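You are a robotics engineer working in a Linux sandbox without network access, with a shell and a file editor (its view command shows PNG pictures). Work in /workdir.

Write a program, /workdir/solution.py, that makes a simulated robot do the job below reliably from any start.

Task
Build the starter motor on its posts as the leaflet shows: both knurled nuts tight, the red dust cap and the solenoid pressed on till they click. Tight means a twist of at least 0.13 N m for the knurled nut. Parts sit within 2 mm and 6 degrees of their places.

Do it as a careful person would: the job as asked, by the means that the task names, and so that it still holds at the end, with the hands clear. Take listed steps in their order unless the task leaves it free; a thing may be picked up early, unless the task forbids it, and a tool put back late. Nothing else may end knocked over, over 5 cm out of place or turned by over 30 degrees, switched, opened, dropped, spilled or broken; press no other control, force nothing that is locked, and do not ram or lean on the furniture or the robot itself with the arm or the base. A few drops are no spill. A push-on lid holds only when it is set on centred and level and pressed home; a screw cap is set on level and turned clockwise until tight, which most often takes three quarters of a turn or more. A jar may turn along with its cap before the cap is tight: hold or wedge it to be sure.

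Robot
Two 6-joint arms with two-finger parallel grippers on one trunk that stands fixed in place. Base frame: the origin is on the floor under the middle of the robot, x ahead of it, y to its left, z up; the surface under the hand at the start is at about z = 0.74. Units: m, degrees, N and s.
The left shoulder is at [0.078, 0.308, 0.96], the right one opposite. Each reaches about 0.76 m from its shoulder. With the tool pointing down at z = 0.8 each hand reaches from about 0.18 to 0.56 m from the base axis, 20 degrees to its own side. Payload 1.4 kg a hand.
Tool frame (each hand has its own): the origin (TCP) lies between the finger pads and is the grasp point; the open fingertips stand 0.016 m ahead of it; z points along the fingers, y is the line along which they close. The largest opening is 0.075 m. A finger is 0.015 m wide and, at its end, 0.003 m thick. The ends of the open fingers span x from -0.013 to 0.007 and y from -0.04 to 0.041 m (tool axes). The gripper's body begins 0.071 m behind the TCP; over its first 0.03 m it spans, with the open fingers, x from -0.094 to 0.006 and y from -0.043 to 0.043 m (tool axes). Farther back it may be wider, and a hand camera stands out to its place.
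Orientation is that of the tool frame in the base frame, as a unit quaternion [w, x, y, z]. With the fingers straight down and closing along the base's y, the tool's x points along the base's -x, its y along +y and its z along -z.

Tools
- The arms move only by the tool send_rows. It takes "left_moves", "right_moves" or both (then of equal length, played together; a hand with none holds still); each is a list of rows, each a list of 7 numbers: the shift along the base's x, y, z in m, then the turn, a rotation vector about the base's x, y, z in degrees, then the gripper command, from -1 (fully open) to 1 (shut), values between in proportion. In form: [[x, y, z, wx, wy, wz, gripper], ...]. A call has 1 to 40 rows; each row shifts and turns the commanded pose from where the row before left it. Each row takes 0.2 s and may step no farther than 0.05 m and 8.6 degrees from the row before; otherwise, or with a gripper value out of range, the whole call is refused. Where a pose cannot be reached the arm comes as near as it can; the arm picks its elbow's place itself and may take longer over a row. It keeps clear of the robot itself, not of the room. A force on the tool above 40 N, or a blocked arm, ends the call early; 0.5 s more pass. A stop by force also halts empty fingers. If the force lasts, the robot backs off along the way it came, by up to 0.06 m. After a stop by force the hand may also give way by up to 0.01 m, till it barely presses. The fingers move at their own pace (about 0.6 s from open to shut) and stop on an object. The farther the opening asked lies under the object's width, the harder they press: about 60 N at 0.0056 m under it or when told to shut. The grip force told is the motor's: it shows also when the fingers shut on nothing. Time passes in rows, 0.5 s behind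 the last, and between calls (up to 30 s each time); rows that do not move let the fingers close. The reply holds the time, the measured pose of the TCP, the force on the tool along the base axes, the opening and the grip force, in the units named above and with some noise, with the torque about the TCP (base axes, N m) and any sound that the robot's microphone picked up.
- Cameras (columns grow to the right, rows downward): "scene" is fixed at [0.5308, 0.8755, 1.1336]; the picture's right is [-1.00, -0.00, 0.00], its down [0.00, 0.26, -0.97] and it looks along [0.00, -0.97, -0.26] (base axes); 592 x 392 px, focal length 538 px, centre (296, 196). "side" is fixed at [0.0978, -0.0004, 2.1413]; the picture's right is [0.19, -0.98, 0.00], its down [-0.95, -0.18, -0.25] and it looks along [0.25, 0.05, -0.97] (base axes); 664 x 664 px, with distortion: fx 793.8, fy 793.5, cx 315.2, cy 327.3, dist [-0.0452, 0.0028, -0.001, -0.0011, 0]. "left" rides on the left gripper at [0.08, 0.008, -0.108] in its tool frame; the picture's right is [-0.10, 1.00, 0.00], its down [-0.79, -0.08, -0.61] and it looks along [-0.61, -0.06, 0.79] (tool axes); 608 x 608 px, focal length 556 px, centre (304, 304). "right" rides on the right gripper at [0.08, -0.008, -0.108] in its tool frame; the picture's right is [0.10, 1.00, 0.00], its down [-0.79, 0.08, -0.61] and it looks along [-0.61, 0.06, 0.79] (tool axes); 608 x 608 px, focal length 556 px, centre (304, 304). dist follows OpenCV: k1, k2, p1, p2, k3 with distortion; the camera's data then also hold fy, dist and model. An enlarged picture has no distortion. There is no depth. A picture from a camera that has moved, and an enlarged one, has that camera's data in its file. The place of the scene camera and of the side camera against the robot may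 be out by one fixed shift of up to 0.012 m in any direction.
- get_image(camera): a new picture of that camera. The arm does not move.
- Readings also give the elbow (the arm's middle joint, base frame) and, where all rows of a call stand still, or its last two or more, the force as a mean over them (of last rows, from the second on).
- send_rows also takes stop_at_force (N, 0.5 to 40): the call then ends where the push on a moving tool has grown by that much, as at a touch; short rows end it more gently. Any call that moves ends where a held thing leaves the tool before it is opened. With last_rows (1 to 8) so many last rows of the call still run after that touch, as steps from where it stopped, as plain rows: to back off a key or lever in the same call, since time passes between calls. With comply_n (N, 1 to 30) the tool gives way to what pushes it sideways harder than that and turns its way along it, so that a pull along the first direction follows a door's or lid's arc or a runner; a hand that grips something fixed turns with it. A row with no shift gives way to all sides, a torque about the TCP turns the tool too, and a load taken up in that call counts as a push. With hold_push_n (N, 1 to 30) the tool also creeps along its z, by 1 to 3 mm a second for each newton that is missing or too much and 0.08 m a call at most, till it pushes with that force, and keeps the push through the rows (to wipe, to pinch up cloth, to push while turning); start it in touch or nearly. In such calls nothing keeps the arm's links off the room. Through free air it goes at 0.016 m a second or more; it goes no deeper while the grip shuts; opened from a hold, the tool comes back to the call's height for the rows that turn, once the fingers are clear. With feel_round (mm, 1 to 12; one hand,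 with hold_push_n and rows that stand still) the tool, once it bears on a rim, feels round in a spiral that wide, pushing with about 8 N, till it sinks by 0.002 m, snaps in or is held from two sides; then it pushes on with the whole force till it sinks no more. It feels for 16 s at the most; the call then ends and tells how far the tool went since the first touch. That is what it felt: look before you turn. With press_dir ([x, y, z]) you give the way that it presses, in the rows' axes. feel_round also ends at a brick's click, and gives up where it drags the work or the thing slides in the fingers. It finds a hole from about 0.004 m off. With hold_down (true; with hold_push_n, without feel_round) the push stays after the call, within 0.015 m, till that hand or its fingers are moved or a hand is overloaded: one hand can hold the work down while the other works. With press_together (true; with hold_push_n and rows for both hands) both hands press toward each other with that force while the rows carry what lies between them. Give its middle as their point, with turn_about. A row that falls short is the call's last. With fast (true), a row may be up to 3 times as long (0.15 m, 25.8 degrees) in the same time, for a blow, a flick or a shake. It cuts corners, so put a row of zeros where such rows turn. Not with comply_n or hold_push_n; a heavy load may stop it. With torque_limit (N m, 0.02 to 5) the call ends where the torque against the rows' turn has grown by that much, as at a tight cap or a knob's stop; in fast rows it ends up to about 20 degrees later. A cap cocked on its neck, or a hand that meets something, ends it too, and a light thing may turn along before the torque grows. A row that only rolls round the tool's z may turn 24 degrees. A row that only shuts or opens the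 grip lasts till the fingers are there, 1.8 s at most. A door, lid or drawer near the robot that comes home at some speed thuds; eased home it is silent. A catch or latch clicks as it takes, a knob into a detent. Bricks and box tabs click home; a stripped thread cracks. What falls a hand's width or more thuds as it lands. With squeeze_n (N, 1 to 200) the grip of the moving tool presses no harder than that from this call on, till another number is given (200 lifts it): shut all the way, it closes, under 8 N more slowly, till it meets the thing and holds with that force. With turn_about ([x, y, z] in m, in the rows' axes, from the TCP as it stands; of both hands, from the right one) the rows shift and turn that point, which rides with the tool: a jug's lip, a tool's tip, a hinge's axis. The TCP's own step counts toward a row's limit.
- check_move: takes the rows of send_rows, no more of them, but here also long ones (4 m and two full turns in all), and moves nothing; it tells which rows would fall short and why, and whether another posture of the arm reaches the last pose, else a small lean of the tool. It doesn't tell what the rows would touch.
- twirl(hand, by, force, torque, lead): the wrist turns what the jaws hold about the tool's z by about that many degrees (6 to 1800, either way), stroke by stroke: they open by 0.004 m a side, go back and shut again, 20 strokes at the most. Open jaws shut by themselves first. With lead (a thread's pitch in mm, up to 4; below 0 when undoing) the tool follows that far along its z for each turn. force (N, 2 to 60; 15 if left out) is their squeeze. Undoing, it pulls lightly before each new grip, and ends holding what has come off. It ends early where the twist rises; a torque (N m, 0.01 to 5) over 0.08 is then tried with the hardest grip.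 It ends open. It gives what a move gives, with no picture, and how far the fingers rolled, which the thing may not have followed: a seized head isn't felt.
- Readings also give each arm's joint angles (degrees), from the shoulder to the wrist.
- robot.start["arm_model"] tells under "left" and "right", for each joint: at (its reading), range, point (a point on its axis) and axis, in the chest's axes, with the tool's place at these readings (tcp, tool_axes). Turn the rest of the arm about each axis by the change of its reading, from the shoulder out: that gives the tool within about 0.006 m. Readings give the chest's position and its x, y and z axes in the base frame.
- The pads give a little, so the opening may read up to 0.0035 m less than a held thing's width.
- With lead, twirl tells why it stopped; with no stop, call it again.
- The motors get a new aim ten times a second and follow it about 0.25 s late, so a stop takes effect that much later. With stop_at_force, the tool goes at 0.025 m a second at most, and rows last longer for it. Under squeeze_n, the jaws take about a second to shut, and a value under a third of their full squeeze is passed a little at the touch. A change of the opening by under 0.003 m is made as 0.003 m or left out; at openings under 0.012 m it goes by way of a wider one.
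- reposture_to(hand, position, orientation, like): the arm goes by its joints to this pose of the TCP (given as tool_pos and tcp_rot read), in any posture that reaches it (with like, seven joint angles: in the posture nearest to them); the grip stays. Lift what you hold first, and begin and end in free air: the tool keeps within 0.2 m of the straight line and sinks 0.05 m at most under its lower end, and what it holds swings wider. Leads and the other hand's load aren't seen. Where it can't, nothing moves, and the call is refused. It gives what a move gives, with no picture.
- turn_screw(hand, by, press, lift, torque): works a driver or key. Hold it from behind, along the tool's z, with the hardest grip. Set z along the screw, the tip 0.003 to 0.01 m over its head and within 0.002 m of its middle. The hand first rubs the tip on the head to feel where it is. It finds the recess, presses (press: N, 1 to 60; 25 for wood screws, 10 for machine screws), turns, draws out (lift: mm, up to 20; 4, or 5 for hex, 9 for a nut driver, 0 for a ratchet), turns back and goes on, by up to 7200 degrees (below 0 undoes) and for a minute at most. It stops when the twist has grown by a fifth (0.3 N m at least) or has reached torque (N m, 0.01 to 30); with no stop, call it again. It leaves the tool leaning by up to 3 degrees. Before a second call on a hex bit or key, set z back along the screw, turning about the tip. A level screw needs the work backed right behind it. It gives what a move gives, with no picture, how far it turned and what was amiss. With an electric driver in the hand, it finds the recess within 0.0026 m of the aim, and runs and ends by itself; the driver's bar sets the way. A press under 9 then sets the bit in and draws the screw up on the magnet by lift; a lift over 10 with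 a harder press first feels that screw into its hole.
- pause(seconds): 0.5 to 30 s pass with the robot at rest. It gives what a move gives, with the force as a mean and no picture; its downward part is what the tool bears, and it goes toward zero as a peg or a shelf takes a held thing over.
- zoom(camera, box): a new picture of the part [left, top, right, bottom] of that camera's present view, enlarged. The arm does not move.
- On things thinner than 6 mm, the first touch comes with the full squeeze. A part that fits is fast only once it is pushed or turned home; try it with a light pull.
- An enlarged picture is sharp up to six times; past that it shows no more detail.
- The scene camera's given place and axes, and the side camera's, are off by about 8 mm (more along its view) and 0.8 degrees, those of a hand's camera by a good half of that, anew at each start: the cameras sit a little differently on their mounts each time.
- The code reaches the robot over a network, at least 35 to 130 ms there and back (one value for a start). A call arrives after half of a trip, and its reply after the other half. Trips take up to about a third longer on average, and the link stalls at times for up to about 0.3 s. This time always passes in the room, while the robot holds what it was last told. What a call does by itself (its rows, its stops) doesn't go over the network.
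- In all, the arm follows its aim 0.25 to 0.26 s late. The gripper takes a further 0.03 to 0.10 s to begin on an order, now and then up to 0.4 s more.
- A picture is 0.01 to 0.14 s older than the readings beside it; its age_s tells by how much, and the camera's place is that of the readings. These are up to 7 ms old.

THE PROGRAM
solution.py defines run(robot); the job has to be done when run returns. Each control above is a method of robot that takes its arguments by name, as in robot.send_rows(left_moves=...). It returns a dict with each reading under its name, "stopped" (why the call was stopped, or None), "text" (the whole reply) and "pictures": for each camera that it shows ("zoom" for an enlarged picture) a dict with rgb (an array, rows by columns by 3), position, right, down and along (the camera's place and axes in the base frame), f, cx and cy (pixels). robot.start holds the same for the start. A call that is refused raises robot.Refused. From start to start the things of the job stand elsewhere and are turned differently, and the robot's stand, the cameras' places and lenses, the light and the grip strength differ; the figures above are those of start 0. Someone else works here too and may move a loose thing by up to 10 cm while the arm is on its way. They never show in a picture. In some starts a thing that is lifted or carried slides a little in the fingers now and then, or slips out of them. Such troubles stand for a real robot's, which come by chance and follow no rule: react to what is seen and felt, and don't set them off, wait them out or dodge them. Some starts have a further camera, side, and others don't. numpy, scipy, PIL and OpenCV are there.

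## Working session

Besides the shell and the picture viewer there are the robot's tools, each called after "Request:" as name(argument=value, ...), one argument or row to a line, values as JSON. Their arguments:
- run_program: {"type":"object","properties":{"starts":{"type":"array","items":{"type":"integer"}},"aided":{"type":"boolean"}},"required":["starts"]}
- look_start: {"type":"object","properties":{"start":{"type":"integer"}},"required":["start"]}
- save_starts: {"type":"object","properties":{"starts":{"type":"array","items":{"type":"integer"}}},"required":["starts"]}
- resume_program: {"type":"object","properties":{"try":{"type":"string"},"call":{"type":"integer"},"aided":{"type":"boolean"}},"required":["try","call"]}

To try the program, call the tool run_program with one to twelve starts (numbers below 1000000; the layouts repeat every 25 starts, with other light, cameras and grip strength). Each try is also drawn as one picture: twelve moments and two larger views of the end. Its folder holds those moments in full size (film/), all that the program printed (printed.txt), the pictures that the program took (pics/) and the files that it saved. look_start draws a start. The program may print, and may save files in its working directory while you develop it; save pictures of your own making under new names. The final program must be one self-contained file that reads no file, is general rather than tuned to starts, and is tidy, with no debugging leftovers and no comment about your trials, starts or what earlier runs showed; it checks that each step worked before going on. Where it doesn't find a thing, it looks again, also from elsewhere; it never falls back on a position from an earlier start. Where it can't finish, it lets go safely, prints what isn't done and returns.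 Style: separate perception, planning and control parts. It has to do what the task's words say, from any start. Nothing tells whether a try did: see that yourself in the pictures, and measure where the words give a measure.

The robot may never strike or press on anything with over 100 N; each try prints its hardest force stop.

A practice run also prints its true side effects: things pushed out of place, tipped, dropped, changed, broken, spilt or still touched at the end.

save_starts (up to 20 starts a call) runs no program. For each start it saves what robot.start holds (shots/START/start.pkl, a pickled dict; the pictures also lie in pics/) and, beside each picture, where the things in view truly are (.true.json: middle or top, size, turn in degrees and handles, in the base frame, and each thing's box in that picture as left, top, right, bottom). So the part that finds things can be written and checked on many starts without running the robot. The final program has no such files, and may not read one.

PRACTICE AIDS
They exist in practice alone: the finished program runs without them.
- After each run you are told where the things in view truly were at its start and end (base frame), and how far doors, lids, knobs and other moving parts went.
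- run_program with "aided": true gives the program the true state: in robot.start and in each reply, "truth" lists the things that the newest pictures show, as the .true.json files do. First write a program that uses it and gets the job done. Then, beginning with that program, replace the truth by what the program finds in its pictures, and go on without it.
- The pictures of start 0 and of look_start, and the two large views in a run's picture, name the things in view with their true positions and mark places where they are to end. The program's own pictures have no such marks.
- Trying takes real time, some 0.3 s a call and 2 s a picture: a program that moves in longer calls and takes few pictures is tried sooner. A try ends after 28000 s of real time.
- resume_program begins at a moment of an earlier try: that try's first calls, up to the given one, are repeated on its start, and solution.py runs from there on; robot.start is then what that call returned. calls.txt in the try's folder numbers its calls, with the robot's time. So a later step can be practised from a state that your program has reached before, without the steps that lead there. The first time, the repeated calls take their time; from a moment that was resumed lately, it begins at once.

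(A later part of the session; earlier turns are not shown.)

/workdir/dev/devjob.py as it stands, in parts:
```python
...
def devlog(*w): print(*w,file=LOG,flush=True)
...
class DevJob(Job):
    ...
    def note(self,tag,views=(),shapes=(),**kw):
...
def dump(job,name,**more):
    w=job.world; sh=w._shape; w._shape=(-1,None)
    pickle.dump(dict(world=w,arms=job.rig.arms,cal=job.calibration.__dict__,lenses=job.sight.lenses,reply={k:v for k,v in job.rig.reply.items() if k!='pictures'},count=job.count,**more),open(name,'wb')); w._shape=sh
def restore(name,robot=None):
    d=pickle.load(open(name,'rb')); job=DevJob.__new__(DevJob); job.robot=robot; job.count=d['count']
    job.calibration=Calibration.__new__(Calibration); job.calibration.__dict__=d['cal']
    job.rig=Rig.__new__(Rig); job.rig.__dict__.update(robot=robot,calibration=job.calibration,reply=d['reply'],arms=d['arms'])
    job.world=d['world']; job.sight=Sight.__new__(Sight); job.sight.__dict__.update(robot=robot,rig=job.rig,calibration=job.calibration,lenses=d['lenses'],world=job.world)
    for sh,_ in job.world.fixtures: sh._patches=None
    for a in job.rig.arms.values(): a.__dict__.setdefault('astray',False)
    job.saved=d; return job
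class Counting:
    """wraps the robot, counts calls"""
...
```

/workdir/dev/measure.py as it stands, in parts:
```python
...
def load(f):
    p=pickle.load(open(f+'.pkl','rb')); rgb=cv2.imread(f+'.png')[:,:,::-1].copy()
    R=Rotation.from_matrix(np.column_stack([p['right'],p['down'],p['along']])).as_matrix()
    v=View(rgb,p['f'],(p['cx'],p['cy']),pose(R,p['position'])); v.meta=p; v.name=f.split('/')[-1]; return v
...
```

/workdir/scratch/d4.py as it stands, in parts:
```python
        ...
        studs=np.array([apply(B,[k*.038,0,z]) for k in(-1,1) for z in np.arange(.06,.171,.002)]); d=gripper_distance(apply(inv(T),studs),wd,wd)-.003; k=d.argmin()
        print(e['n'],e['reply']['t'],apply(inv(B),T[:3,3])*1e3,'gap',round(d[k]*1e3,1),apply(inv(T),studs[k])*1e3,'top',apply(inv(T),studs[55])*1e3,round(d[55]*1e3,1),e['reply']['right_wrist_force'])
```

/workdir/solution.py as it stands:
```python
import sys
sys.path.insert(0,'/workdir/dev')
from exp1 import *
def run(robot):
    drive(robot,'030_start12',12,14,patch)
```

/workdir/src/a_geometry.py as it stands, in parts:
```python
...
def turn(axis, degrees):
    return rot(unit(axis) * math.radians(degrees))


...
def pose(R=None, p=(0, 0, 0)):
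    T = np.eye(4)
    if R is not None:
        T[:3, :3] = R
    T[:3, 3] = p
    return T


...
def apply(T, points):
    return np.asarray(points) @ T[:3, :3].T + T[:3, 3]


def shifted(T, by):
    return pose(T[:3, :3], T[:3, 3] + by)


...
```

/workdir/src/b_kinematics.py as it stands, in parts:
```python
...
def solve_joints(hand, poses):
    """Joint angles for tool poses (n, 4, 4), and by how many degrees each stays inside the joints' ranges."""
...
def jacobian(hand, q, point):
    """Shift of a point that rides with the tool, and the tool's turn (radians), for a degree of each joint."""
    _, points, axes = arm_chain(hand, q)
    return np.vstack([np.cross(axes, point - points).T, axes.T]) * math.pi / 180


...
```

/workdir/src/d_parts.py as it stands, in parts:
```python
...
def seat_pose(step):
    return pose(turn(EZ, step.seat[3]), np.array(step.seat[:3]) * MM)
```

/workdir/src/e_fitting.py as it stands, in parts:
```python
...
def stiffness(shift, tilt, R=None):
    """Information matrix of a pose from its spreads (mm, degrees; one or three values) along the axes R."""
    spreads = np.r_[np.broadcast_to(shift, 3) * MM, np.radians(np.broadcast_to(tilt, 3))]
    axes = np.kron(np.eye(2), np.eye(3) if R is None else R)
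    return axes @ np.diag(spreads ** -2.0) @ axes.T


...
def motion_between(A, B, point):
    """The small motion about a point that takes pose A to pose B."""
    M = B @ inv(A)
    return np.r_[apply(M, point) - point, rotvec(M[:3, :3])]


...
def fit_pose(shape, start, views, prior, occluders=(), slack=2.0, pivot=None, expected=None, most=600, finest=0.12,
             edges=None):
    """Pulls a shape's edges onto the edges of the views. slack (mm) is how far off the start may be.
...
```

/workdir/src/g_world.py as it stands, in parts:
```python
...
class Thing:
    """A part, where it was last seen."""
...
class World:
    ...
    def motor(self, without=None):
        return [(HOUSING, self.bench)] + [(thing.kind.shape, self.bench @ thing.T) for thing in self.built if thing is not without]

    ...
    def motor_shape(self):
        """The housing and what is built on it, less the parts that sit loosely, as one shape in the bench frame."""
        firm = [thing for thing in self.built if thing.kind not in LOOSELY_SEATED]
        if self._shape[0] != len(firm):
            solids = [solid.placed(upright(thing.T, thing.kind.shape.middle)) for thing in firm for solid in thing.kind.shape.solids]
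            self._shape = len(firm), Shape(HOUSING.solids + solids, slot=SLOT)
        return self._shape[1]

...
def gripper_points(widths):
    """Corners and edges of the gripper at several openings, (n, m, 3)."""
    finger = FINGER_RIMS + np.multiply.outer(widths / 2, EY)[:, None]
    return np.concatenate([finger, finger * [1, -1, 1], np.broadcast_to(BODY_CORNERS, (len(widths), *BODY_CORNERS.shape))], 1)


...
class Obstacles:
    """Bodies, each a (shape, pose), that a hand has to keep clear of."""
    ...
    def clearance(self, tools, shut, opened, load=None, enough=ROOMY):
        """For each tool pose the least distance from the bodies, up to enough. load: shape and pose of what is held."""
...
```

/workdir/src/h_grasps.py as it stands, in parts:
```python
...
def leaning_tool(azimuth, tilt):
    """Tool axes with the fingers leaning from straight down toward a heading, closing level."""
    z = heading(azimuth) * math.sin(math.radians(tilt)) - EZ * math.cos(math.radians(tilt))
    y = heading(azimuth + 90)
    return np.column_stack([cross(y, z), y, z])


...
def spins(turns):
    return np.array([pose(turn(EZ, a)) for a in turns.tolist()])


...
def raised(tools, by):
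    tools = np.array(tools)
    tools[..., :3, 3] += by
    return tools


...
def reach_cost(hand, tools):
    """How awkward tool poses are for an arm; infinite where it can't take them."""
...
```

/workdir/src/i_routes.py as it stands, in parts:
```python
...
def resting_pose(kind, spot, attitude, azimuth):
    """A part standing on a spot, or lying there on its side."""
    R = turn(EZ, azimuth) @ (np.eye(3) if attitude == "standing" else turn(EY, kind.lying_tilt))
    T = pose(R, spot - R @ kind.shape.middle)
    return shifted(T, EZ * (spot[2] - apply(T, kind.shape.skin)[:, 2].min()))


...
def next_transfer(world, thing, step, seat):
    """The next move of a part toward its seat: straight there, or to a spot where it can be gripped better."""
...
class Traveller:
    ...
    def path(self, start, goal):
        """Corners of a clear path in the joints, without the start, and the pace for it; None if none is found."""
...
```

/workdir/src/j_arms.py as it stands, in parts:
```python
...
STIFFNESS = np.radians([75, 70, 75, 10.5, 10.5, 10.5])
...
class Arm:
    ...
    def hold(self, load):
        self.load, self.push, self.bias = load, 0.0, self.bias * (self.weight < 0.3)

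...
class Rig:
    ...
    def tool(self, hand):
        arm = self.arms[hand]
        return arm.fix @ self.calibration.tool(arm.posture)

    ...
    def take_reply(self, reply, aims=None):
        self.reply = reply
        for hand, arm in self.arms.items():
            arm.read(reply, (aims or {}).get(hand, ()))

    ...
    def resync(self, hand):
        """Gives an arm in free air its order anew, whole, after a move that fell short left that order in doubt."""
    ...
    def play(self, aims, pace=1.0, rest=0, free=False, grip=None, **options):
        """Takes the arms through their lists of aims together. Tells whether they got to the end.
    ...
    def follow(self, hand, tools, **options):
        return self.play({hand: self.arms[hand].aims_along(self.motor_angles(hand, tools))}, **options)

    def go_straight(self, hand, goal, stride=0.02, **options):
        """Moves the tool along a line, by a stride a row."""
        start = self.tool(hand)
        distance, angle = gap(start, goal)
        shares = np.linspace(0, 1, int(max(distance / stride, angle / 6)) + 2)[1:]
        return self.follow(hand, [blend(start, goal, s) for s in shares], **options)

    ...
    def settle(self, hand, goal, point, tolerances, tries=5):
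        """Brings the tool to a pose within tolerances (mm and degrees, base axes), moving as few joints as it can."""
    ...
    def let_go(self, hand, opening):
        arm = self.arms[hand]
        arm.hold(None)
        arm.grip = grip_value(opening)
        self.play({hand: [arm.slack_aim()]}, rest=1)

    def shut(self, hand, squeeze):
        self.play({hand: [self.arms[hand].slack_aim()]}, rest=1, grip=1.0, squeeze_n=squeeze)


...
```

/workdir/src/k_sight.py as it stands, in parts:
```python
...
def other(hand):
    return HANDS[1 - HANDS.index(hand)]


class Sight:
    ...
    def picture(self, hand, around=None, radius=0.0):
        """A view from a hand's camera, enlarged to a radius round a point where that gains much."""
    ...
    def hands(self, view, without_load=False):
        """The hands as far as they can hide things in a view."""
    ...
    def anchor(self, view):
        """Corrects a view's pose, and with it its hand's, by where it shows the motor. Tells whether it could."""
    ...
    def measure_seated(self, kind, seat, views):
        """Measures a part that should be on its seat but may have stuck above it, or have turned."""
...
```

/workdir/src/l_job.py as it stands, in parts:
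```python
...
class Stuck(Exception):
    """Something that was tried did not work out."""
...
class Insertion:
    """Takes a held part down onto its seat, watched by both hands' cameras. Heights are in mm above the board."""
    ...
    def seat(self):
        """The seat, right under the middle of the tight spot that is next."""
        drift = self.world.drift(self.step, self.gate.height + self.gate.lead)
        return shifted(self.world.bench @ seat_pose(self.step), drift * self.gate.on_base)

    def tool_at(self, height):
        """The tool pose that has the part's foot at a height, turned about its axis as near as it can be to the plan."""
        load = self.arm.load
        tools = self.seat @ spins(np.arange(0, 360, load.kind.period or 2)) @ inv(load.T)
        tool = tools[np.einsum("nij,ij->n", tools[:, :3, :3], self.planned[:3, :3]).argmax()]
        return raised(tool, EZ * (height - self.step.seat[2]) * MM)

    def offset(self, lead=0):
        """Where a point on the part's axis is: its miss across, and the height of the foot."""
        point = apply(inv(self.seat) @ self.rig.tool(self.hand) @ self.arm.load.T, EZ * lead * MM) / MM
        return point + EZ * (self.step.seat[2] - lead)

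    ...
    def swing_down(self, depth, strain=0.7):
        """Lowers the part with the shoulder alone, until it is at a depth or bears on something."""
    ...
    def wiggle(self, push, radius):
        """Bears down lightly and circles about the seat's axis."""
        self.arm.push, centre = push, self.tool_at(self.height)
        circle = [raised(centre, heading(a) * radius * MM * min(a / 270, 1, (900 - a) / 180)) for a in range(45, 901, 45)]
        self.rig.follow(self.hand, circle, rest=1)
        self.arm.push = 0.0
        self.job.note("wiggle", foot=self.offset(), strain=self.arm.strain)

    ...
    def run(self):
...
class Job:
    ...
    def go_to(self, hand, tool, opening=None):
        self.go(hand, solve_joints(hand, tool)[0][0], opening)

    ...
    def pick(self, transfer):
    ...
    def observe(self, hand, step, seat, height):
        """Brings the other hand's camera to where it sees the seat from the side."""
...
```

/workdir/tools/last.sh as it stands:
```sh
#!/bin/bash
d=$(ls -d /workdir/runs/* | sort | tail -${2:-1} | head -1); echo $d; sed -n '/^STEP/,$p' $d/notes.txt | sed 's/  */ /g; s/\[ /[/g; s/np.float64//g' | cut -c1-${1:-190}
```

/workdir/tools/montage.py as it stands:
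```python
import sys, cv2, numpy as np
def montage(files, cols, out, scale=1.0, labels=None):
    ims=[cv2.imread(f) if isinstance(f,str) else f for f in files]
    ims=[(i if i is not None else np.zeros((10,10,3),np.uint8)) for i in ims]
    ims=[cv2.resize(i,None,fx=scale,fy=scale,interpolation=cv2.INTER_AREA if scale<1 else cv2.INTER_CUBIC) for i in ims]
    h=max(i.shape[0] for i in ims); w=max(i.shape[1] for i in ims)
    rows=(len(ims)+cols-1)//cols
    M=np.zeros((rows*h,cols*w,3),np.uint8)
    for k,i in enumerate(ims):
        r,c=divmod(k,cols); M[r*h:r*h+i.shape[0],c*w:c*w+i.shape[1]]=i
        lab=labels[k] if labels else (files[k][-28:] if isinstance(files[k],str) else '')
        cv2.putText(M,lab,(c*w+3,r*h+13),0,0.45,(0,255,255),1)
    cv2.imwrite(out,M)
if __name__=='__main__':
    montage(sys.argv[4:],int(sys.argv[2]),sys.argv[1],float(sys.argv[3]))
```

```bash
cd /workdir; ls runs/031_start12/n; python tools/montage.py scratch/m.png 2 0.62 runs/031_start12/n/302_load.jpg runs/031_start12/n/325_load.jpg runs/031_start12/n/338_after.jpg runs/031_start12/n/351_load.jpg runs/031_start12/n/354_nut.jpg runs/031_start12/n/359_after.jpg
```

```text
296_locate.jpg
302_load.jpg
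305_load.jpg
308_load.jpg
312_load.jpg
315_load.jpg
318_load.jpg
325_load.jpg
336_load.jpg
337_load.jpg
338_after.jpg
339_locate.jpg
345_load.jpg
348_load.jpg
351_load.jpg
354_nut.jpg
356_nut.jpg
358_nut.jpg
359_after.jpg
```

View /workdir/scratch/m.png

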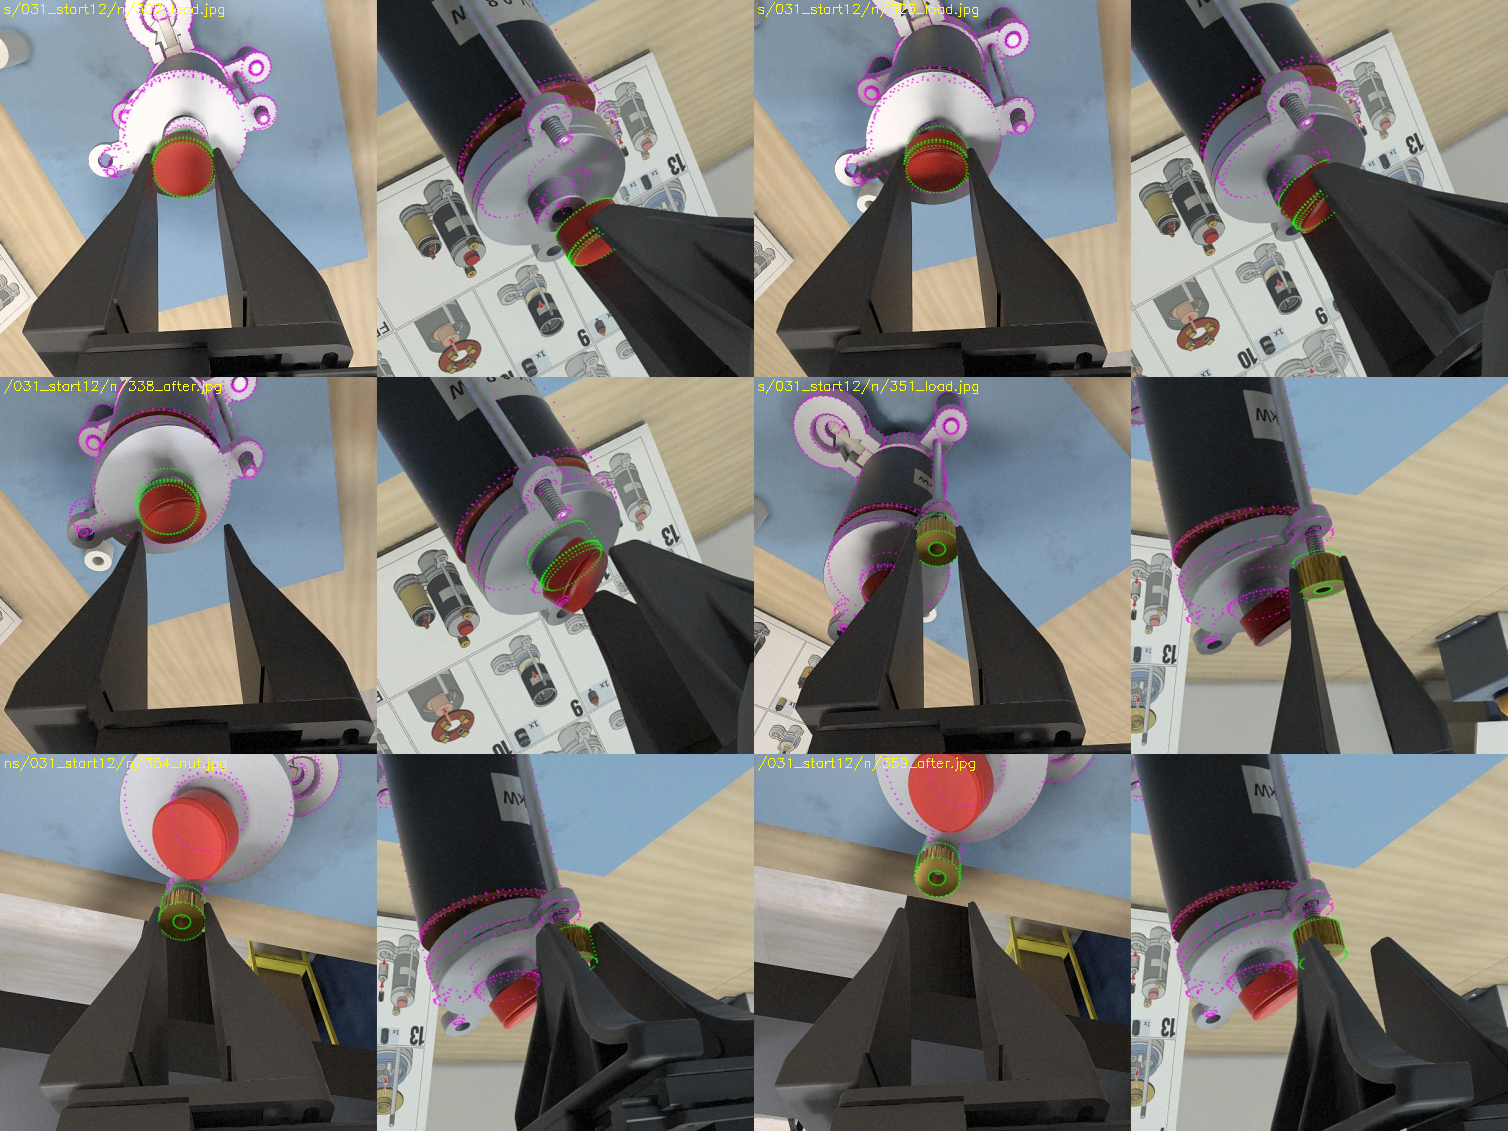

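```bash
cd /workdir
python - <<'E'
import cv2,numpy as np
a=cv2.imread('runs/031_start12/n/296_locate.jpg'); b=cv2.imread('runs/031_start12/n/302_load.jpg'); c=cv2.imread('runs/031_start12/n/305_load.jpg')
def z(i,x,y,s): return cv2.resize(i[y-s:y+s,x-s:x+s],(480,480),interpolation=cv2.INTER_CUBIC)
print(a.shape)
cv2.imwrite('scratch/m.png',np.hstack([cv2.resize(a,(480,480)),z(b,297,270,80),z(b,608+345,375,80)]))
E
```

```text
(608, 608, 3)
```

View /workdir/scratch/m.png

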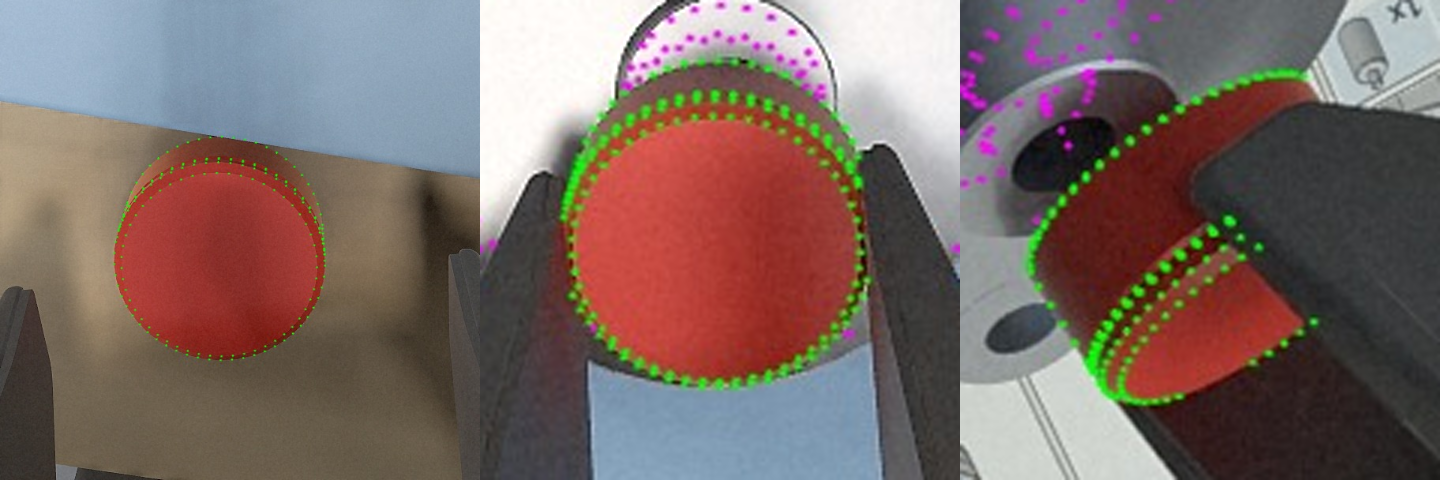

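```bash
cd /workdir; cat > dev/exp1.py <<'E'
from devjob import *
def extra(r): return ' | '.join(l for l in r['text'].split('\n') if not l.startswith(('left','right','t:','chest')))[:300]
class Press(Insertion):
    def goes_in(self,depth,attempt):
        self.swing_down(depth)
        if self.height>self.gate.height-1.2: self.wiggle(2,2)
        return self.height<self.gate.height-1.2 or attempt>=1
    def lower(self,depth):
        rig,arm=self.rig,self.arm
        if self.height>depth+12: rig.go_straight(self.hand,self.tool_at(depth+9),0.005,rest=1)
        self.swing_down(depth)
        self.look(self.height+5); self.job.note('before press',foot=self.offset())
        for f in (3,6,9,12,15,18,21,24,27,30):
            arm.push=f; rig.play({self.hand:[arm.aim]},pace=0.2,rest=1)
            self.job.note('press',f=f,foot=self.offset(),strain=arm.strain,F=rig.reply[self.hand+'_wrist_force'],t=extra(rig.reply))
            if 'click' in rig.reply['text']: break
        arm.push=0; rig.play({self.hand:[arm.aim]},pace=0.3,rest=1)
        self.look(self.height+5); self.job.note('after press',foot=self.offset())
class Nut(Insertion):
    def goes_in(self,depth,attempt):
        self.swing_down(163)
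        return self.height<168.3 or Insertion.goes_in(self,167,attempt)
    def lower(self,depth):
        self.job.note('nut on',foot=self.offset())
def plan_strokes(job,axis):
    world=job.world; nut=world.built[-1]
    obstacles=Obstacles(world.motor(without=nut)+[t.body for t in world.loose]+world.fixtures)
    best=None; az=np.arange(-180,540,5)
    for hand in HANDS:
        for tilt in (0,10,20,30,40):
            R=leaning_tool(0,tilt); tool=pose(R,-R@[0,0,.011]); low=apply(tool,gripper_points(np.array([.018]))[0])[:,2].min()
            tools=raised(spins(az)@raised(tool,EZ*(.1622-low)),axis)
            cost=reach_cost(hand,tools); ok=cost<2.5
            ok[ok]=obstacles.clearance(tools[ok],.018,.028,enough=3*MM)>1.5*MM
            ok[1:]&=np.abs(np.diff(solve_joints(hand,tools)[0],axis=0)).max(1)<25
            for i in range(72):
                n=0
                while n<33 and ok[i+n]: n+=1
                if n>6:
                    merit=5*(n-1)-0.8*tilt-20*cost[i:i+n].mean()
                    if best is None or merit>best[0]: best=merit,hand,tilt,tools[i:i+n][::-1]
    return best
def twist(job,hand):
    arm=job.rig.arms[hand]; J=jacobian(hand,arm.q,job.rig.tool(hand)[:3,3])*180/np.pi
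    tau=STIFFNESS*arm.strain
    w=1/(STIFFNESS*.2); s=np.r_[1/3,1/3,1/3,1/.05,1/.05,1/1.]
    A=J.T*w[:,None]; return -np.linalg.solve(A.T@A+np.diag(s**2),A.T@(tau*w))[5]
def tighten(job,step,strip=False):
    rig,world,sight=job.rig,job.world,job.sight; seat=world.seat(step); axis=apply(world.bench,np.r_[step.seat[:2],0]*MM)
    nut=world.built[-1]; nut.T=shifted(nut.T,EZ*.007)
    merit,hand,tilt,tools=plan_strokes(job,axis); arm=rig.arms[hand]; devlog('strokes',hand,tilt,5*(len(tools)-1))
    job.go_to(hand,raised(tools[0],EZ*.04),.028)
    watch=job.observe(hand,step,seat,165)
    def look(tag,z):
        views=[sight.picture(h,axis+EZ*.165,.07) for h in [hand,other(hand)][:1+watch]]
        for v in views: sight.anchor(v)
        fit=sight.measure_seated(NUT,shifted(seat,EZ*z*MM),views)
        job.note(tag,views,[(NUT.shape,fit.seen_at),(world.motor_shape(),[world.bench]*2)],fit=fit,moved=motion_between(seat,fit.T,seat[:3,3]))
    nut.T=shifted(nut.T,-EZ*.007); world.built.pop(); world._shape=(-1,None)
    look('nut0',0)
    rig.go_straight(hand,tools[0],.012,rest=2,free=True); rig.settle(hand,tools[0],EZ*.011,(1.5,1.5,1,3,3,5),3)
    for k in range(30):
        rig.shut(hand,10); w=arm.width
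        rig.follow(hand,tools[1:],rest=1); tw=twist(job,hand)
        job.note('stroke',k=k,w=w,w2=arm.width,twist=round(tw,3),strain=arm.strain,miss=motion_between(rig.tool(hand),tools[-1],axis+EZ*.167),T=rig.reply[hand+'_torque'],t=extra(rig.reply))
        rig.let_go(hand,.028)
        rig.follow(hand,tools[::-1][1:],rest=1,free=True,pace=2.5,fast=True)
        if k%3==2 or tw>.09: look('nut',0)
        if tw>.09: break
    for sq in (10,20,30,45,60) if strip else (20,30):
        rig.shut(hand,sq)
        for i in (1,2,3,5):
            rig.follow(hand,tools[i:i+1],rest=1); job.note('tighten',sq=sq,i=i,twist=round(twist(job,hand),3),miss=motion_between(rig.tool(hand),tools[i],axis+EZ*.167),T=rig.reply[hand+'_torque'],t=extra(rig.reply))
        rig.let_go(hand,.028); rig.follow(hand,tools[:1],rest=1,free=True)
    rig.go_straight(hand,raised(tools[0],EZ*.04),.012); look('nut end',0); world.built.append(nut)
def insert(self,transfer,step):
    {PLANET:PlanetInsertion,CAP:Press,SOLENOID:Press,NUT:Nut}.get(step.kind,Insertion)(self,transfer,step).run()
    if step.kind is NUT: tighten(self,step,step.seat[0]<0)
DevJob.insert=insert
def patch(job):
    for t in job.world.loose:
        if t.kind is BRUSH_PLATE: t.T=t.T@pose(turn(EZ,45))
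        if t.kind is CAP: t.T=pose(None,(.282,.037,.7395))
        if t.kind is SOLENOID: t.T=resting_pose(SOLENOID,np.array([.627,-.192,.7395]),'lying',157)
    job.world.board=np.array([.448,.040])
E
cat > scratch/d9.py <<'E'
import sys,os; sys.path.insert(0,'/workdir/dev'); os.chdir('/workdir/scratch')
from exp1 import *
job=restore('/workdir/runs/031_start12/s14.pkl'); w=job.world
for k in(1,-1):
    t=time.time(); b=plan_strokes(job,apply(w.bench,[k*.038,0,0])); print(b[:3],len(b[3]),time.time()-t, solve_joints(b[1],b[3][[0,len(b[3])//2,-1]])[0])
for i in (15,16,17):
    step=STEPS[i]
    for t in w.loose:
        if t.kind is SOLENOID: t.T=resting_pose(SOLENOID,np.array([.627,-.192,.7395]),'lying',157)
    th=[t for t in w.loose if t.kind is step.kind][0]; tr=next_transfer(w,th,step,w.seat(step)); print(step.kind.name,tr and (tr.cost,tr.hand,tr.target.step is None,tr.source.grips.tilt[tr.take.index]))
    w.loose.remove(th); w.built.append(Thing(step.kind,seat_pose(step)))
E
python scratch/d9.py; python - <<'E'
import cv2,json,glob,numpy as np
import sys; sys.path.insert(0,'/workdir/tools')
for f in sorted(glob.glob('/workdir/shots/12/pics/*side.true.json')): print([t for t in json.load(open(f))['things']][-1])
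E
```

```text
(np.float64(140.75367375424273), 'left', 20) 33 0.14594554901123047 [[ 33.49  47.41  47.87  82.36 109.87  83.08]
 [ 31.2   35.33  69.32  55.36  90.41   1.13]
 [ 28.83  46.71  49.12  80.97  70.25 -80.62]]
(np.float64(155.6879441465533), 'left', 0) 33 0.14265227317810059 [[ 30.79  32.92  73.47  73.61  90.    75.79]
 [ 36.64  42.73  57.36  79.91  90.     1.64]
 [ 42.72  33.59  72.41  74.    90.   -72.28]]
solenoid plunger (np.float64(1.0554765309729968), 'right', False, np.int64(0))
return spring (np.float64(1.3323872996646693), 'right', False, np.int64(30))
solenoid (np.float64(1.6245588655479515), 'right', False, np.int64(-50))
{'name': 'knurled nut', 'centre': [0.276, -0.179, 0.746], 'size': [0.018, 0.018, 0.012], 'yaw': 28.0, 'tilt': 0, 'foot_top_z': [0.74, 0.752], 'box': [422, 385, 435, 397]}
```

```bash
cd /workdir; sed -i "s/drive(robot,'030_start12',12,14,patch)/drive(robot,'027_start12',8,18,patch)/" solution.py
```

```text
(no output)
```

Request:
resume_program(
  try="027_start12",
  call=356,
  aided=true,
)

```text
start 12: the program ran to its end; ended at 584 s after 60 calls; force stops 0; side effects: none; picture: runs/032_start12/film.png
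truly, at the start (base frame, m): pinion drive middle [0.624, 0.023, 0.761], turned -26.0 degrees; shift fork middle [0.6, 0.102, 0.76], turned 170.0 degrees; ring gear middle [0.332, 0.312, 0.762], turned 48.0 degrees; planet carrier middle [0.458, -0.085, 0.785], turned -14.0 degrees; planet gear middle [0.65, -0.07, 0.744], turned -172.0 degrees; planet gear middle [0.577, 0.041, 0.756], turned 63.0 degrees; planet gear middle [0.276, -0.086, 0.744], turned 23.0 degrees; gear cover plate middle [0.637, 0.171, 0.746], turned -16.0 degrees; starter armature middle [0.29, 0.138, 0.791], turned 11.0 degrees; field frame middle [0.552, 0.268, 0.792], turned -90.0 degrees; brush plate middle [0.395, 0.151, 0.759], turned -155.0 degrees; end bracket middle [0.438, 0.314, 0.764], turned -174.0 degrees; solenoid plunger middle [0.304, -0.274, 0.762], turned -178.0 degrees; return spring middle [0.563, -0.14, 0.763], turned -96.0 degrees; knurled nut middle [0.508, -0.102, 0.758], turned -40.0 degrees; knurled nut middle [0.276, -0.179, 0.746], turned 28.0 degrees
truly, at the end (base frame, m): shift fork middle [0.426, 0.027, 0.807], turned -90.0 degrees; ring gear middle [0.426, 0.055, 0.817], turned -166.0 degrees; gear cover plate middle [0.426, 0.056, 0.83], turned -103.0 degrees; starter armature middle [0.426, 0.056, 0.866], turned 30.0 degrees; field frame middle [0.473, 0.149, 0.782], turned -73.0 degrees; brush plate middle [0.395, 0.151, 0.759], turned -155.0 degrees; end bracket middle [0.438, 0.314, 0.764], turned -174.0 degrees; solenoid plunger middle [0.304, -0.274, 0.762], turned -178.0 degrees; return spring middle [0.563, -0.14, 0.763], turned -96.0 degrees; knurled nut middle [0.508, -0.102, 0.758], turned -40.0 degrees; knurled nut middle [0.276, -0.179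, 0.746], turned 28.0 degrees; dust cap middle [0.286, 0.037, 0.746], turned 22.0 degrees; starter solenoid coil middle [0.631, -0.193, 0.761], turned 67.0 degrees; starter nose housing middle [0.426, 0.031, 0.839], turned -90.0 degrees; blue work board middle [0.452, 0.04, 0.774], turned -90.0 degrees; starter motor leaflet middle [0.794, 0.031, 0.873], turned -93.0 degrees
```

```bash
cd /workdir; tools/last.sh 300 > scratch/o.txt; grep -n "STEP\| after " scratch/o.txt | head -12; sed -n '/^STEP 12/,$p' scratch/o.txt | grep -v " miss miss\| settled\|lifted\| out \| above " | cut -c1-230 | head -120
```

```text
2:STEP 8 call 358 real 1 in calls 1
25:223 566.3 after score [0.67 0.75] n [356 255] moved [-1.13 0.27 -0.18 0.06 0.44 2.27]
26:STEP 9 call 404 real 270 in calls 262
36: if i<last: job.build(STEPS[i])
```

```bash
cd /workdir; tools/last.sh 260 | sed -n '2,70p' | grep -v " miss miss\| settled" | cut -c1-220; ls runs/032_start12/film runs/032_start12/n
```

```text
STEP 8 call 358 real 1 in calls 1
== armature left cost 0.7 tilt 10 lift 0.0 direct t 489.9
202 506.9 locate score [0.7] n [389] moved [-5.76 0.15 -0.33 -0.31 -0.43 -0.24]
203 511.7 at grip miss [0.78 0.12 -0.51 -0.24 0.07 -0.3 ]
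204 514.1 shut width 0.0419 miss [-0.1 -0.17 -0.47 -0.39 0.3 -0.27]
205 515.9 lifted miss [0.88 -1.1 2.1 0.2 0.25 0.03] grams 558
206 517.0 out grams 591
207 524.9 above grams 396
208 530.0 load score [0.44 0.37] n [368 171] anchors [0.75 0.68] moved [-0.56 0.43 -0. 0.3 -0.84 -0.11] sd [0.23 0.38 0.29 0.3 0.35 2.44]
211 535.6 load score [0.44 0.34] n [364 200] anchors [0.76 0.68] moved [-0.19 -0. 0.36 -0. 0.17 0.02] sd [0.24 0.34 0.26 0.28 0.34 1.22]
214 540.9 load score [0.47 0.34] n [363 199] anchors [0.77 0.68] moved [-0.11 0.05 -0.02 0.09 0.19 -0.01] sd [0.23 0.34 0.27 0.28 0.34 1.22]
217 551.0 wiggle foot [-1.88 1.02 73.42] strain [-0.04 -1.38 -1.34 1.66 0.07 -0.11]
218 552.3 down foot [-0.17 0.32 69.1 ] strain [-0.1 1.32 -0.58 -0.03 -0.02 -0.07]
219 553.3 swing foot [-0.77 0.24 68.4 ] strain [-0.14 0.74 -0.6 -0.05 0.01 -0.09]
220 558.1 wiggle foot [-1.31 -0.24 68.6 ] strain [-0.25 -0.01 0.06 -0.33 0.02 -0.05]
221 559.0 swing foot [-1.3 -0.25 68.45] strain [-0.25 0.79 0.08 -0.34 0.02 -0.05]
222 563.8 wiggle foot [-1.54 -0.63 68.25] strain [-0.25 0.02 -0.09 -0.17 0.12 -0.13]
223 566.3 after score [0.67 0.75] n [356 255] moved [-1.13 0.27 -0.18 0.06 0.44 2.27]
STEP 9 call 404 real 270 in calls 262
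== field frame left cost 0.7 tilt 20 lift 0.0 direct t 566.3
224 573.3 locate score [0.85] n [476] moved [-2.89 -1.87 -0.95 -0.04 0.36 1.43]
225 578.0 at grip miss [-0.66 0.79 0.32 0.15 0.1 0.35]
226 579.6 shut width 0.0596 miss [-0.66 0.4 0.32 0.08 0.1 0.21]
227 580.6 lifted miss [0.31 0.04 2.23 -0.01 -0.5 -0.01] grams 522
228 581.9 out grams 478
stopped: stopped in row 5 (left hand): the held thing left the tool; the commanded pose is now the measured one
Traceback (most recent call last):
 File "/workdir/dev/devjob.py", line 78, in drive
 if i<last: job.build(STEPS[i])
 ~~~~~~~~~^^^^^^^^^^
 File "/workdir/src/l_job.py", line 399, in build
 return self.insert(transfer, step)
 ~~~~~~~~~~~^^^^^^^^^^^^^^^^
 File "/workdir/dev/exp1.py", line 77, in insert
 {PLANET:PlanetInsertion,CAP:Press,SOLENOID:Press,NUT:Nut}.get(step.kind,Insertion)(self,transfer,step).run()
 ~~~~~~~~~~~~~~~~~~~~~~~~~~~~~~~~~~~~~~~~~~~~~~~~~~~~~~~~~~~~~~~~~~~~~~~~~~~~~~~~~~~~~~~~~~~~~~~~~~~~~~~~~~^^
 File "/workdir/src/l_job.py", line 157, in run
 job.go_to(hand, raised(self.tool_at(first + 12), self.give.carry))
 ~~~~~~~~~^^^^^^^^^^^^^^^^^^^^^^^^^^^^^^^^^^^^^^^^^^^^^^^^^^^^^^^^^
 File "/workdir/src/l_job.py", line 245, in go_to
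 self.go(hand, solve_joints(hand, tool)[0][0], opening)
 ~~~~~~~^^^^^^^^^^^^^^^^^^^^^^^^^^^^^^^^^^^^^^^^^^^^^^^
 File "/workdir/src/l_job.py", line 242, in go
 raise Stuck("the arm was stopped on its way")
l_job.Stuck: the arm was stopped on its way

runs/032_start12/film:
00_488s.png
01_488s.png
02_514s.png
03_514s.png
04_514s.png
05_542s.png
06_542s.png
07_572s.png
08_572s.png
09_572s.png
10_584s.png
11_584s.png

runs/032_start12/n:
202_locate.jpg
208_load.jpg
211_load.jpg
214_load.jpg
223_after.jpg
224_locate.jpg
```

```bash
cd /workdir
cat > dev/exp2.py <<'E'
from devjob import *
def run(robot):
    robot=Counting(robot); job=restore('/workdir/runs/027_start12/s8.pkl',robot); robot.job=job; rig,w,sight=job.rig,job.world,job.sight
    rig.take_reply(robot.start)
    for h in HANDS: rig.resync(h)
    step=STEPS[9]; w.built.append(Thing(ARMATURE,seat_pose(STEPS[8]))); th=[t for t in w.loose if t.kind is FRAME][0]
    tr=next_transfer(w,th,step,w.seat(step)); w.built.pop(); h=tr.hand; arm=rig.arms[h]
    tr=tr._replace(take=tr.take._replace(carry=EZ*.003))
    try:
        job.pick(tr); up=rig.tool(h); T0=arm.load.T.copy()
        def look(tag):
            v=sight.picture(h); tool=rig.tool(h); v.doubt=np.zeros((6,6)); best=None
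            for d in (0,4,8,12):
                T=shifted(tool@arm.load.T,-EZ*d*MM)
                f=fit_pose(FRAME.shape,T,[v],stiffness((3,.5,3),(1,4,2),tool[:3,:3]),sight.hands(v,True),2.5)
                if best is None or f.score>best.score+.02: best=f
            arm.load.T=inv(tool)@best.T
            job.note(tag,fit=best,moved=motion_between(tool@T0,best.T,apply(best.T,EZ*.06)),w=arm.width,g=rig.reply[h+'_grasp_force'])
        look('first')
        for rep in range(4):
            rig.take_reply(robot.pause(seconds=8)); look('paused')
            for pace in (.25,1.0):
                for k in range(2):
                    ok=rig.follow(h,[raised(up,[-.06,0,0]),raised(up,[-.06,.05,.0]),up],pace=pace,rest=1); look('pace %.2f %s'%(pace,ok))
                    if not ok: raise Stuck('lost')
            rig.go_straight(h,raised(up,-EZ*.018),.005); rig.let_go(h,.075); rig.shut(h,60)
            arm.hold(Thing(FRAME,inv(rig.tool(h))@th.T)); T0=arm.load.T.copy(); rig.go_straight(h,up,.008); look('relifted')
    except Exception: devlog(traceback.format_exc())
    pickle.dump(robot.log,open('log.pkl','wb'))
E
cat > solution.py <<'E'
import sys
sys.path.insert(0,'/workdir/dev')
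from exp2 import run
E
```

```text
(no output)
```

Request:
resume_program(
  try="027_start12",
  call=356,
)

```text
start 12: the program ran to its end; ended at 626 s after 74 calls; force stops 0; side effects: st yoke is still touched; picture: runs/033_start12/film.png
truly, at the start (base frame, m): pinion drive middle [0.624, 0.023, 0.761], turned -26.0 degrees; shift fork middle [0.6, 0.102, 0.76], turned 170.0 degrees; ring gear middle [0.332, 0.312, 0.762], turned 48.0 degrees; planet carrier middle [0.458, -0.085, 0.785], turned -14.0 degrees; planet gear middle [0.65, -0.07, 0.744], turned -172.0 degrees; planet gear middle [0.577, 0.041, 0.756], turned 63.0 degrees; planet gear middle [0.276, -0.086, 0.744], turned 23.0 degrees; gear cover plate middle [0.637, 0.171, 0.746], turned -16.0 degrees; starter armature middle [0.29, 0.138, 0.791], turned 11.0 degrees; field frame middle [0.552, 0.268, 0.792], turned -90.0 degrees; brush plate middle [0.395, 0.151, 0.759], turned -155.0 degrees; end bracket middle [0.438, 0.314, 0.764], turned -174.0 degrees; solenoid plunger middle [0.304, -0.274, 0.762], turned -178.0 degrees; return spring middle [0.563, -0.14, 0.763], turned -96.0 degrees; knurled nut middle [0.508, -0.102, 0.758], turned -40.0 degrees; knurled nut middle [0.276, -0.179, 0.746], turned 28.0 degrees
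truly, at the end (base frame, m): shift fork middle [0.426, 0.027, 0.807], turned -90.0 degrees; ring gear middle [0.426, 0.055, 0.817], turned -166.0 degrees; gear cover plate middle [0.426, 0.056, 0.83], turned -104.0 degrees; starter armature middle [0.29, 0.138, 0.791], turned 11.0 degrees; field frame middle [0.546, 0.267, 0.804], turned -90.0 degrees; brush plate middle [0.395, 0.151, 0.759], turned -155.0 degrees; end bracket middle [0.431, 0.338, 0.759], turned -165.0 degrees; solenoid plunger middle [0.304, -0.274, 0.762], turned -178.0 degrees; return spring middle [0.563, -0.14, 0.763], turned -96.0 degrees; knurled nut middle [0.508, -0.102, 0.758], turned -40.0 degrees; knurled nut middle [0.276, -0.179, 0.746], turned 28.0 degrees; starter solenoid coil middle [0.631, -0.192, 0.761], turned 67.0 degrees; blue work board middle [0.452, 0.04, 0.774], turned -90.0 degrees; starter nose housing middle [0.427, 0.031, 0.839], turned -90.0 degrees; starter motor leaflet middle [0.794, 0.031, 0.873], turned -93.0 degrees
```

```bash
cd /workdir; sed 's/  */ /g; s/\[ /[/g' $(ls -d runs/* | tail -1)/notes.txt | cut -c1-170
```

```text
202 508.8 locate score [0.85] n [477] moved [-2.65 -1.21 -0.93 0.07 0.34 0.62]
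203 511.6 at grip miss [0.98 -0.5 0.37 -0.06 -0.44 -0.18]
204 513.2 shut width 0.0596 miss [1.1 -0.21 0.29 0.03 -0.46 -0.07]
205 514.2 lifted miss [2.98 0.1 5.75 0.06 -0.76 -0.05] grams 511
206 515.0 out grams 496
207 515.0 first score [0.86] n [438] moved [-0.55 1.32 -1.74 -0.05 -0.15 0.03] w 0.0596 g 58.5
208 523.7 paused score [0.86] n [438] moved [-0.62 1.38 -1.67 -0.03 -0.16 0.02] w 0.0596 g 58.2
209 528.5 pace 0.25 True score [0.86] n [438] moved [-0.62 1.37 -1.68 -0.02 -0.15 0.01] w 0.0596 g 58.2
210 533.1 pace 0.25 True score [0.84] n [443] moved [-0.66 1.38 -1.63 0.01 -1.11 -0. ] w 0.0596 g 57.5
211 535.2 pace 1.00 True score [0.84] n [441] moved [-0.56 1.38 -1.44 0.03 -1.11 -0.01] w 0.0596 g 58.0
212 537.4 pace 1.00 True score [0.86] n [441] moved [-0.5 1.38 -1.29 0.1 -1.19 -0.06] w 0.0596 g 57.6
213 542.5 relifted score [0.85] n [430] moved [-3.21 0.35 -1.9 -0.03 -0.16 0.02] w 0.0596 g 57.8
214 551.3 paused score [0.84] n [430] moved [-3.28 0.36 -1.86 -0.03 -0.16 0.02] w 0.0596 g 58.3
215 555.8 pace 0.25 True score [0.85] n [430] moved [-3.27 0.36 -1.91 -0.02 -0.15 0.01] w 0.0596 g 57.2
216 560.4 pace 0.25 True score [0.85] n [434] moved [-3.42 0.37 -1.96 -0.04 -1.05 0.03] w 0.0596 g 57.6
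217 562.5 pace 1.00 True score [0.83] n [434] moved [-3.42 0.37 -1.95 -0.04 -1.06 0.03] w 0.0596 g 57.6
218 564.6 pace 1.00 True score [0.85] n [434] moved [-3.43 0.36 -1.94 -0.04 -1.05 0.04] w 0.0596 g 57.6
219 570.0 relifted score [0.43] n [442] moved [3.05 0.43 -0.74 0.9 -0.59 -0.68] w 0.0596 g 57.7
220 578.8 paused score [0.56] n [441] moved [4.74 1.17 -1.69 1.87 -0.3 -1.45] w 0.0596 g 58.3
221 583.4 pace 0.25 True score [0.63] n [447] moved [5.17 2.07 -1.71 1.21 0.12 -0.92] w 0.0596 g 57.7
222 588.2 pace 0.25 True score [0.82] n [441] moved [4.42 2.93 -1.5 0.02 -2.25 -0.05] w 0.0596 g 58.2
223 590.4 pace 1.00 True score [0.84] n [439] moved [4.49 2.98 -1.23 -0.15 -2.39 0.07] w 0.0596 g 57.7
224 592.5 pace 1.00 True score [0.85] n [439] moved [4.48 3.01 -1.23 -0.15 -2.38 0.08] w 0.0596 g 58.9
225 597.9 relifted score [0.58] n [450] moved [-1.26 0.69 -3.86 -0.43 -0.95 0.29] w 0.0596 g 58.1
226 606.7 paused score [0.85] n [431] moved [-5.28 2.04 -1.85 -0.02 -0.09 -0.03] w 0.0596 g 58.5
227 611.3 pace 0.25 True score [0.84] n [429] moved [-5.37 2.11 -1.81 0.02 -0.1 -0.06] w 0.0596 g 58.3
228 615.9 pace 0.25 True score [0.85] n [430] moved [-5.43 2.13 -1.8 0.03 -0.29 -0.07] w 0.0596 g 58.7
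229 618.1 pace 1.00 True score [0.86] n [429] moved [-5.43 2.14 -1.77 0.04 -0.28 -0.07] w 0.0596 g 58.0
230 620.3 pace 1.00 True score [0.85] n [429] moved [-5.44 2.1 -1.8 0.02 -0.29 -0.06] w 0.0596 g 57.9
231 625.7 relifted score [0.7] n [419] moved [-5.63 -0.11 -1.37 -0.25 0.9 0.18] w 0.0596 g 58.4
```

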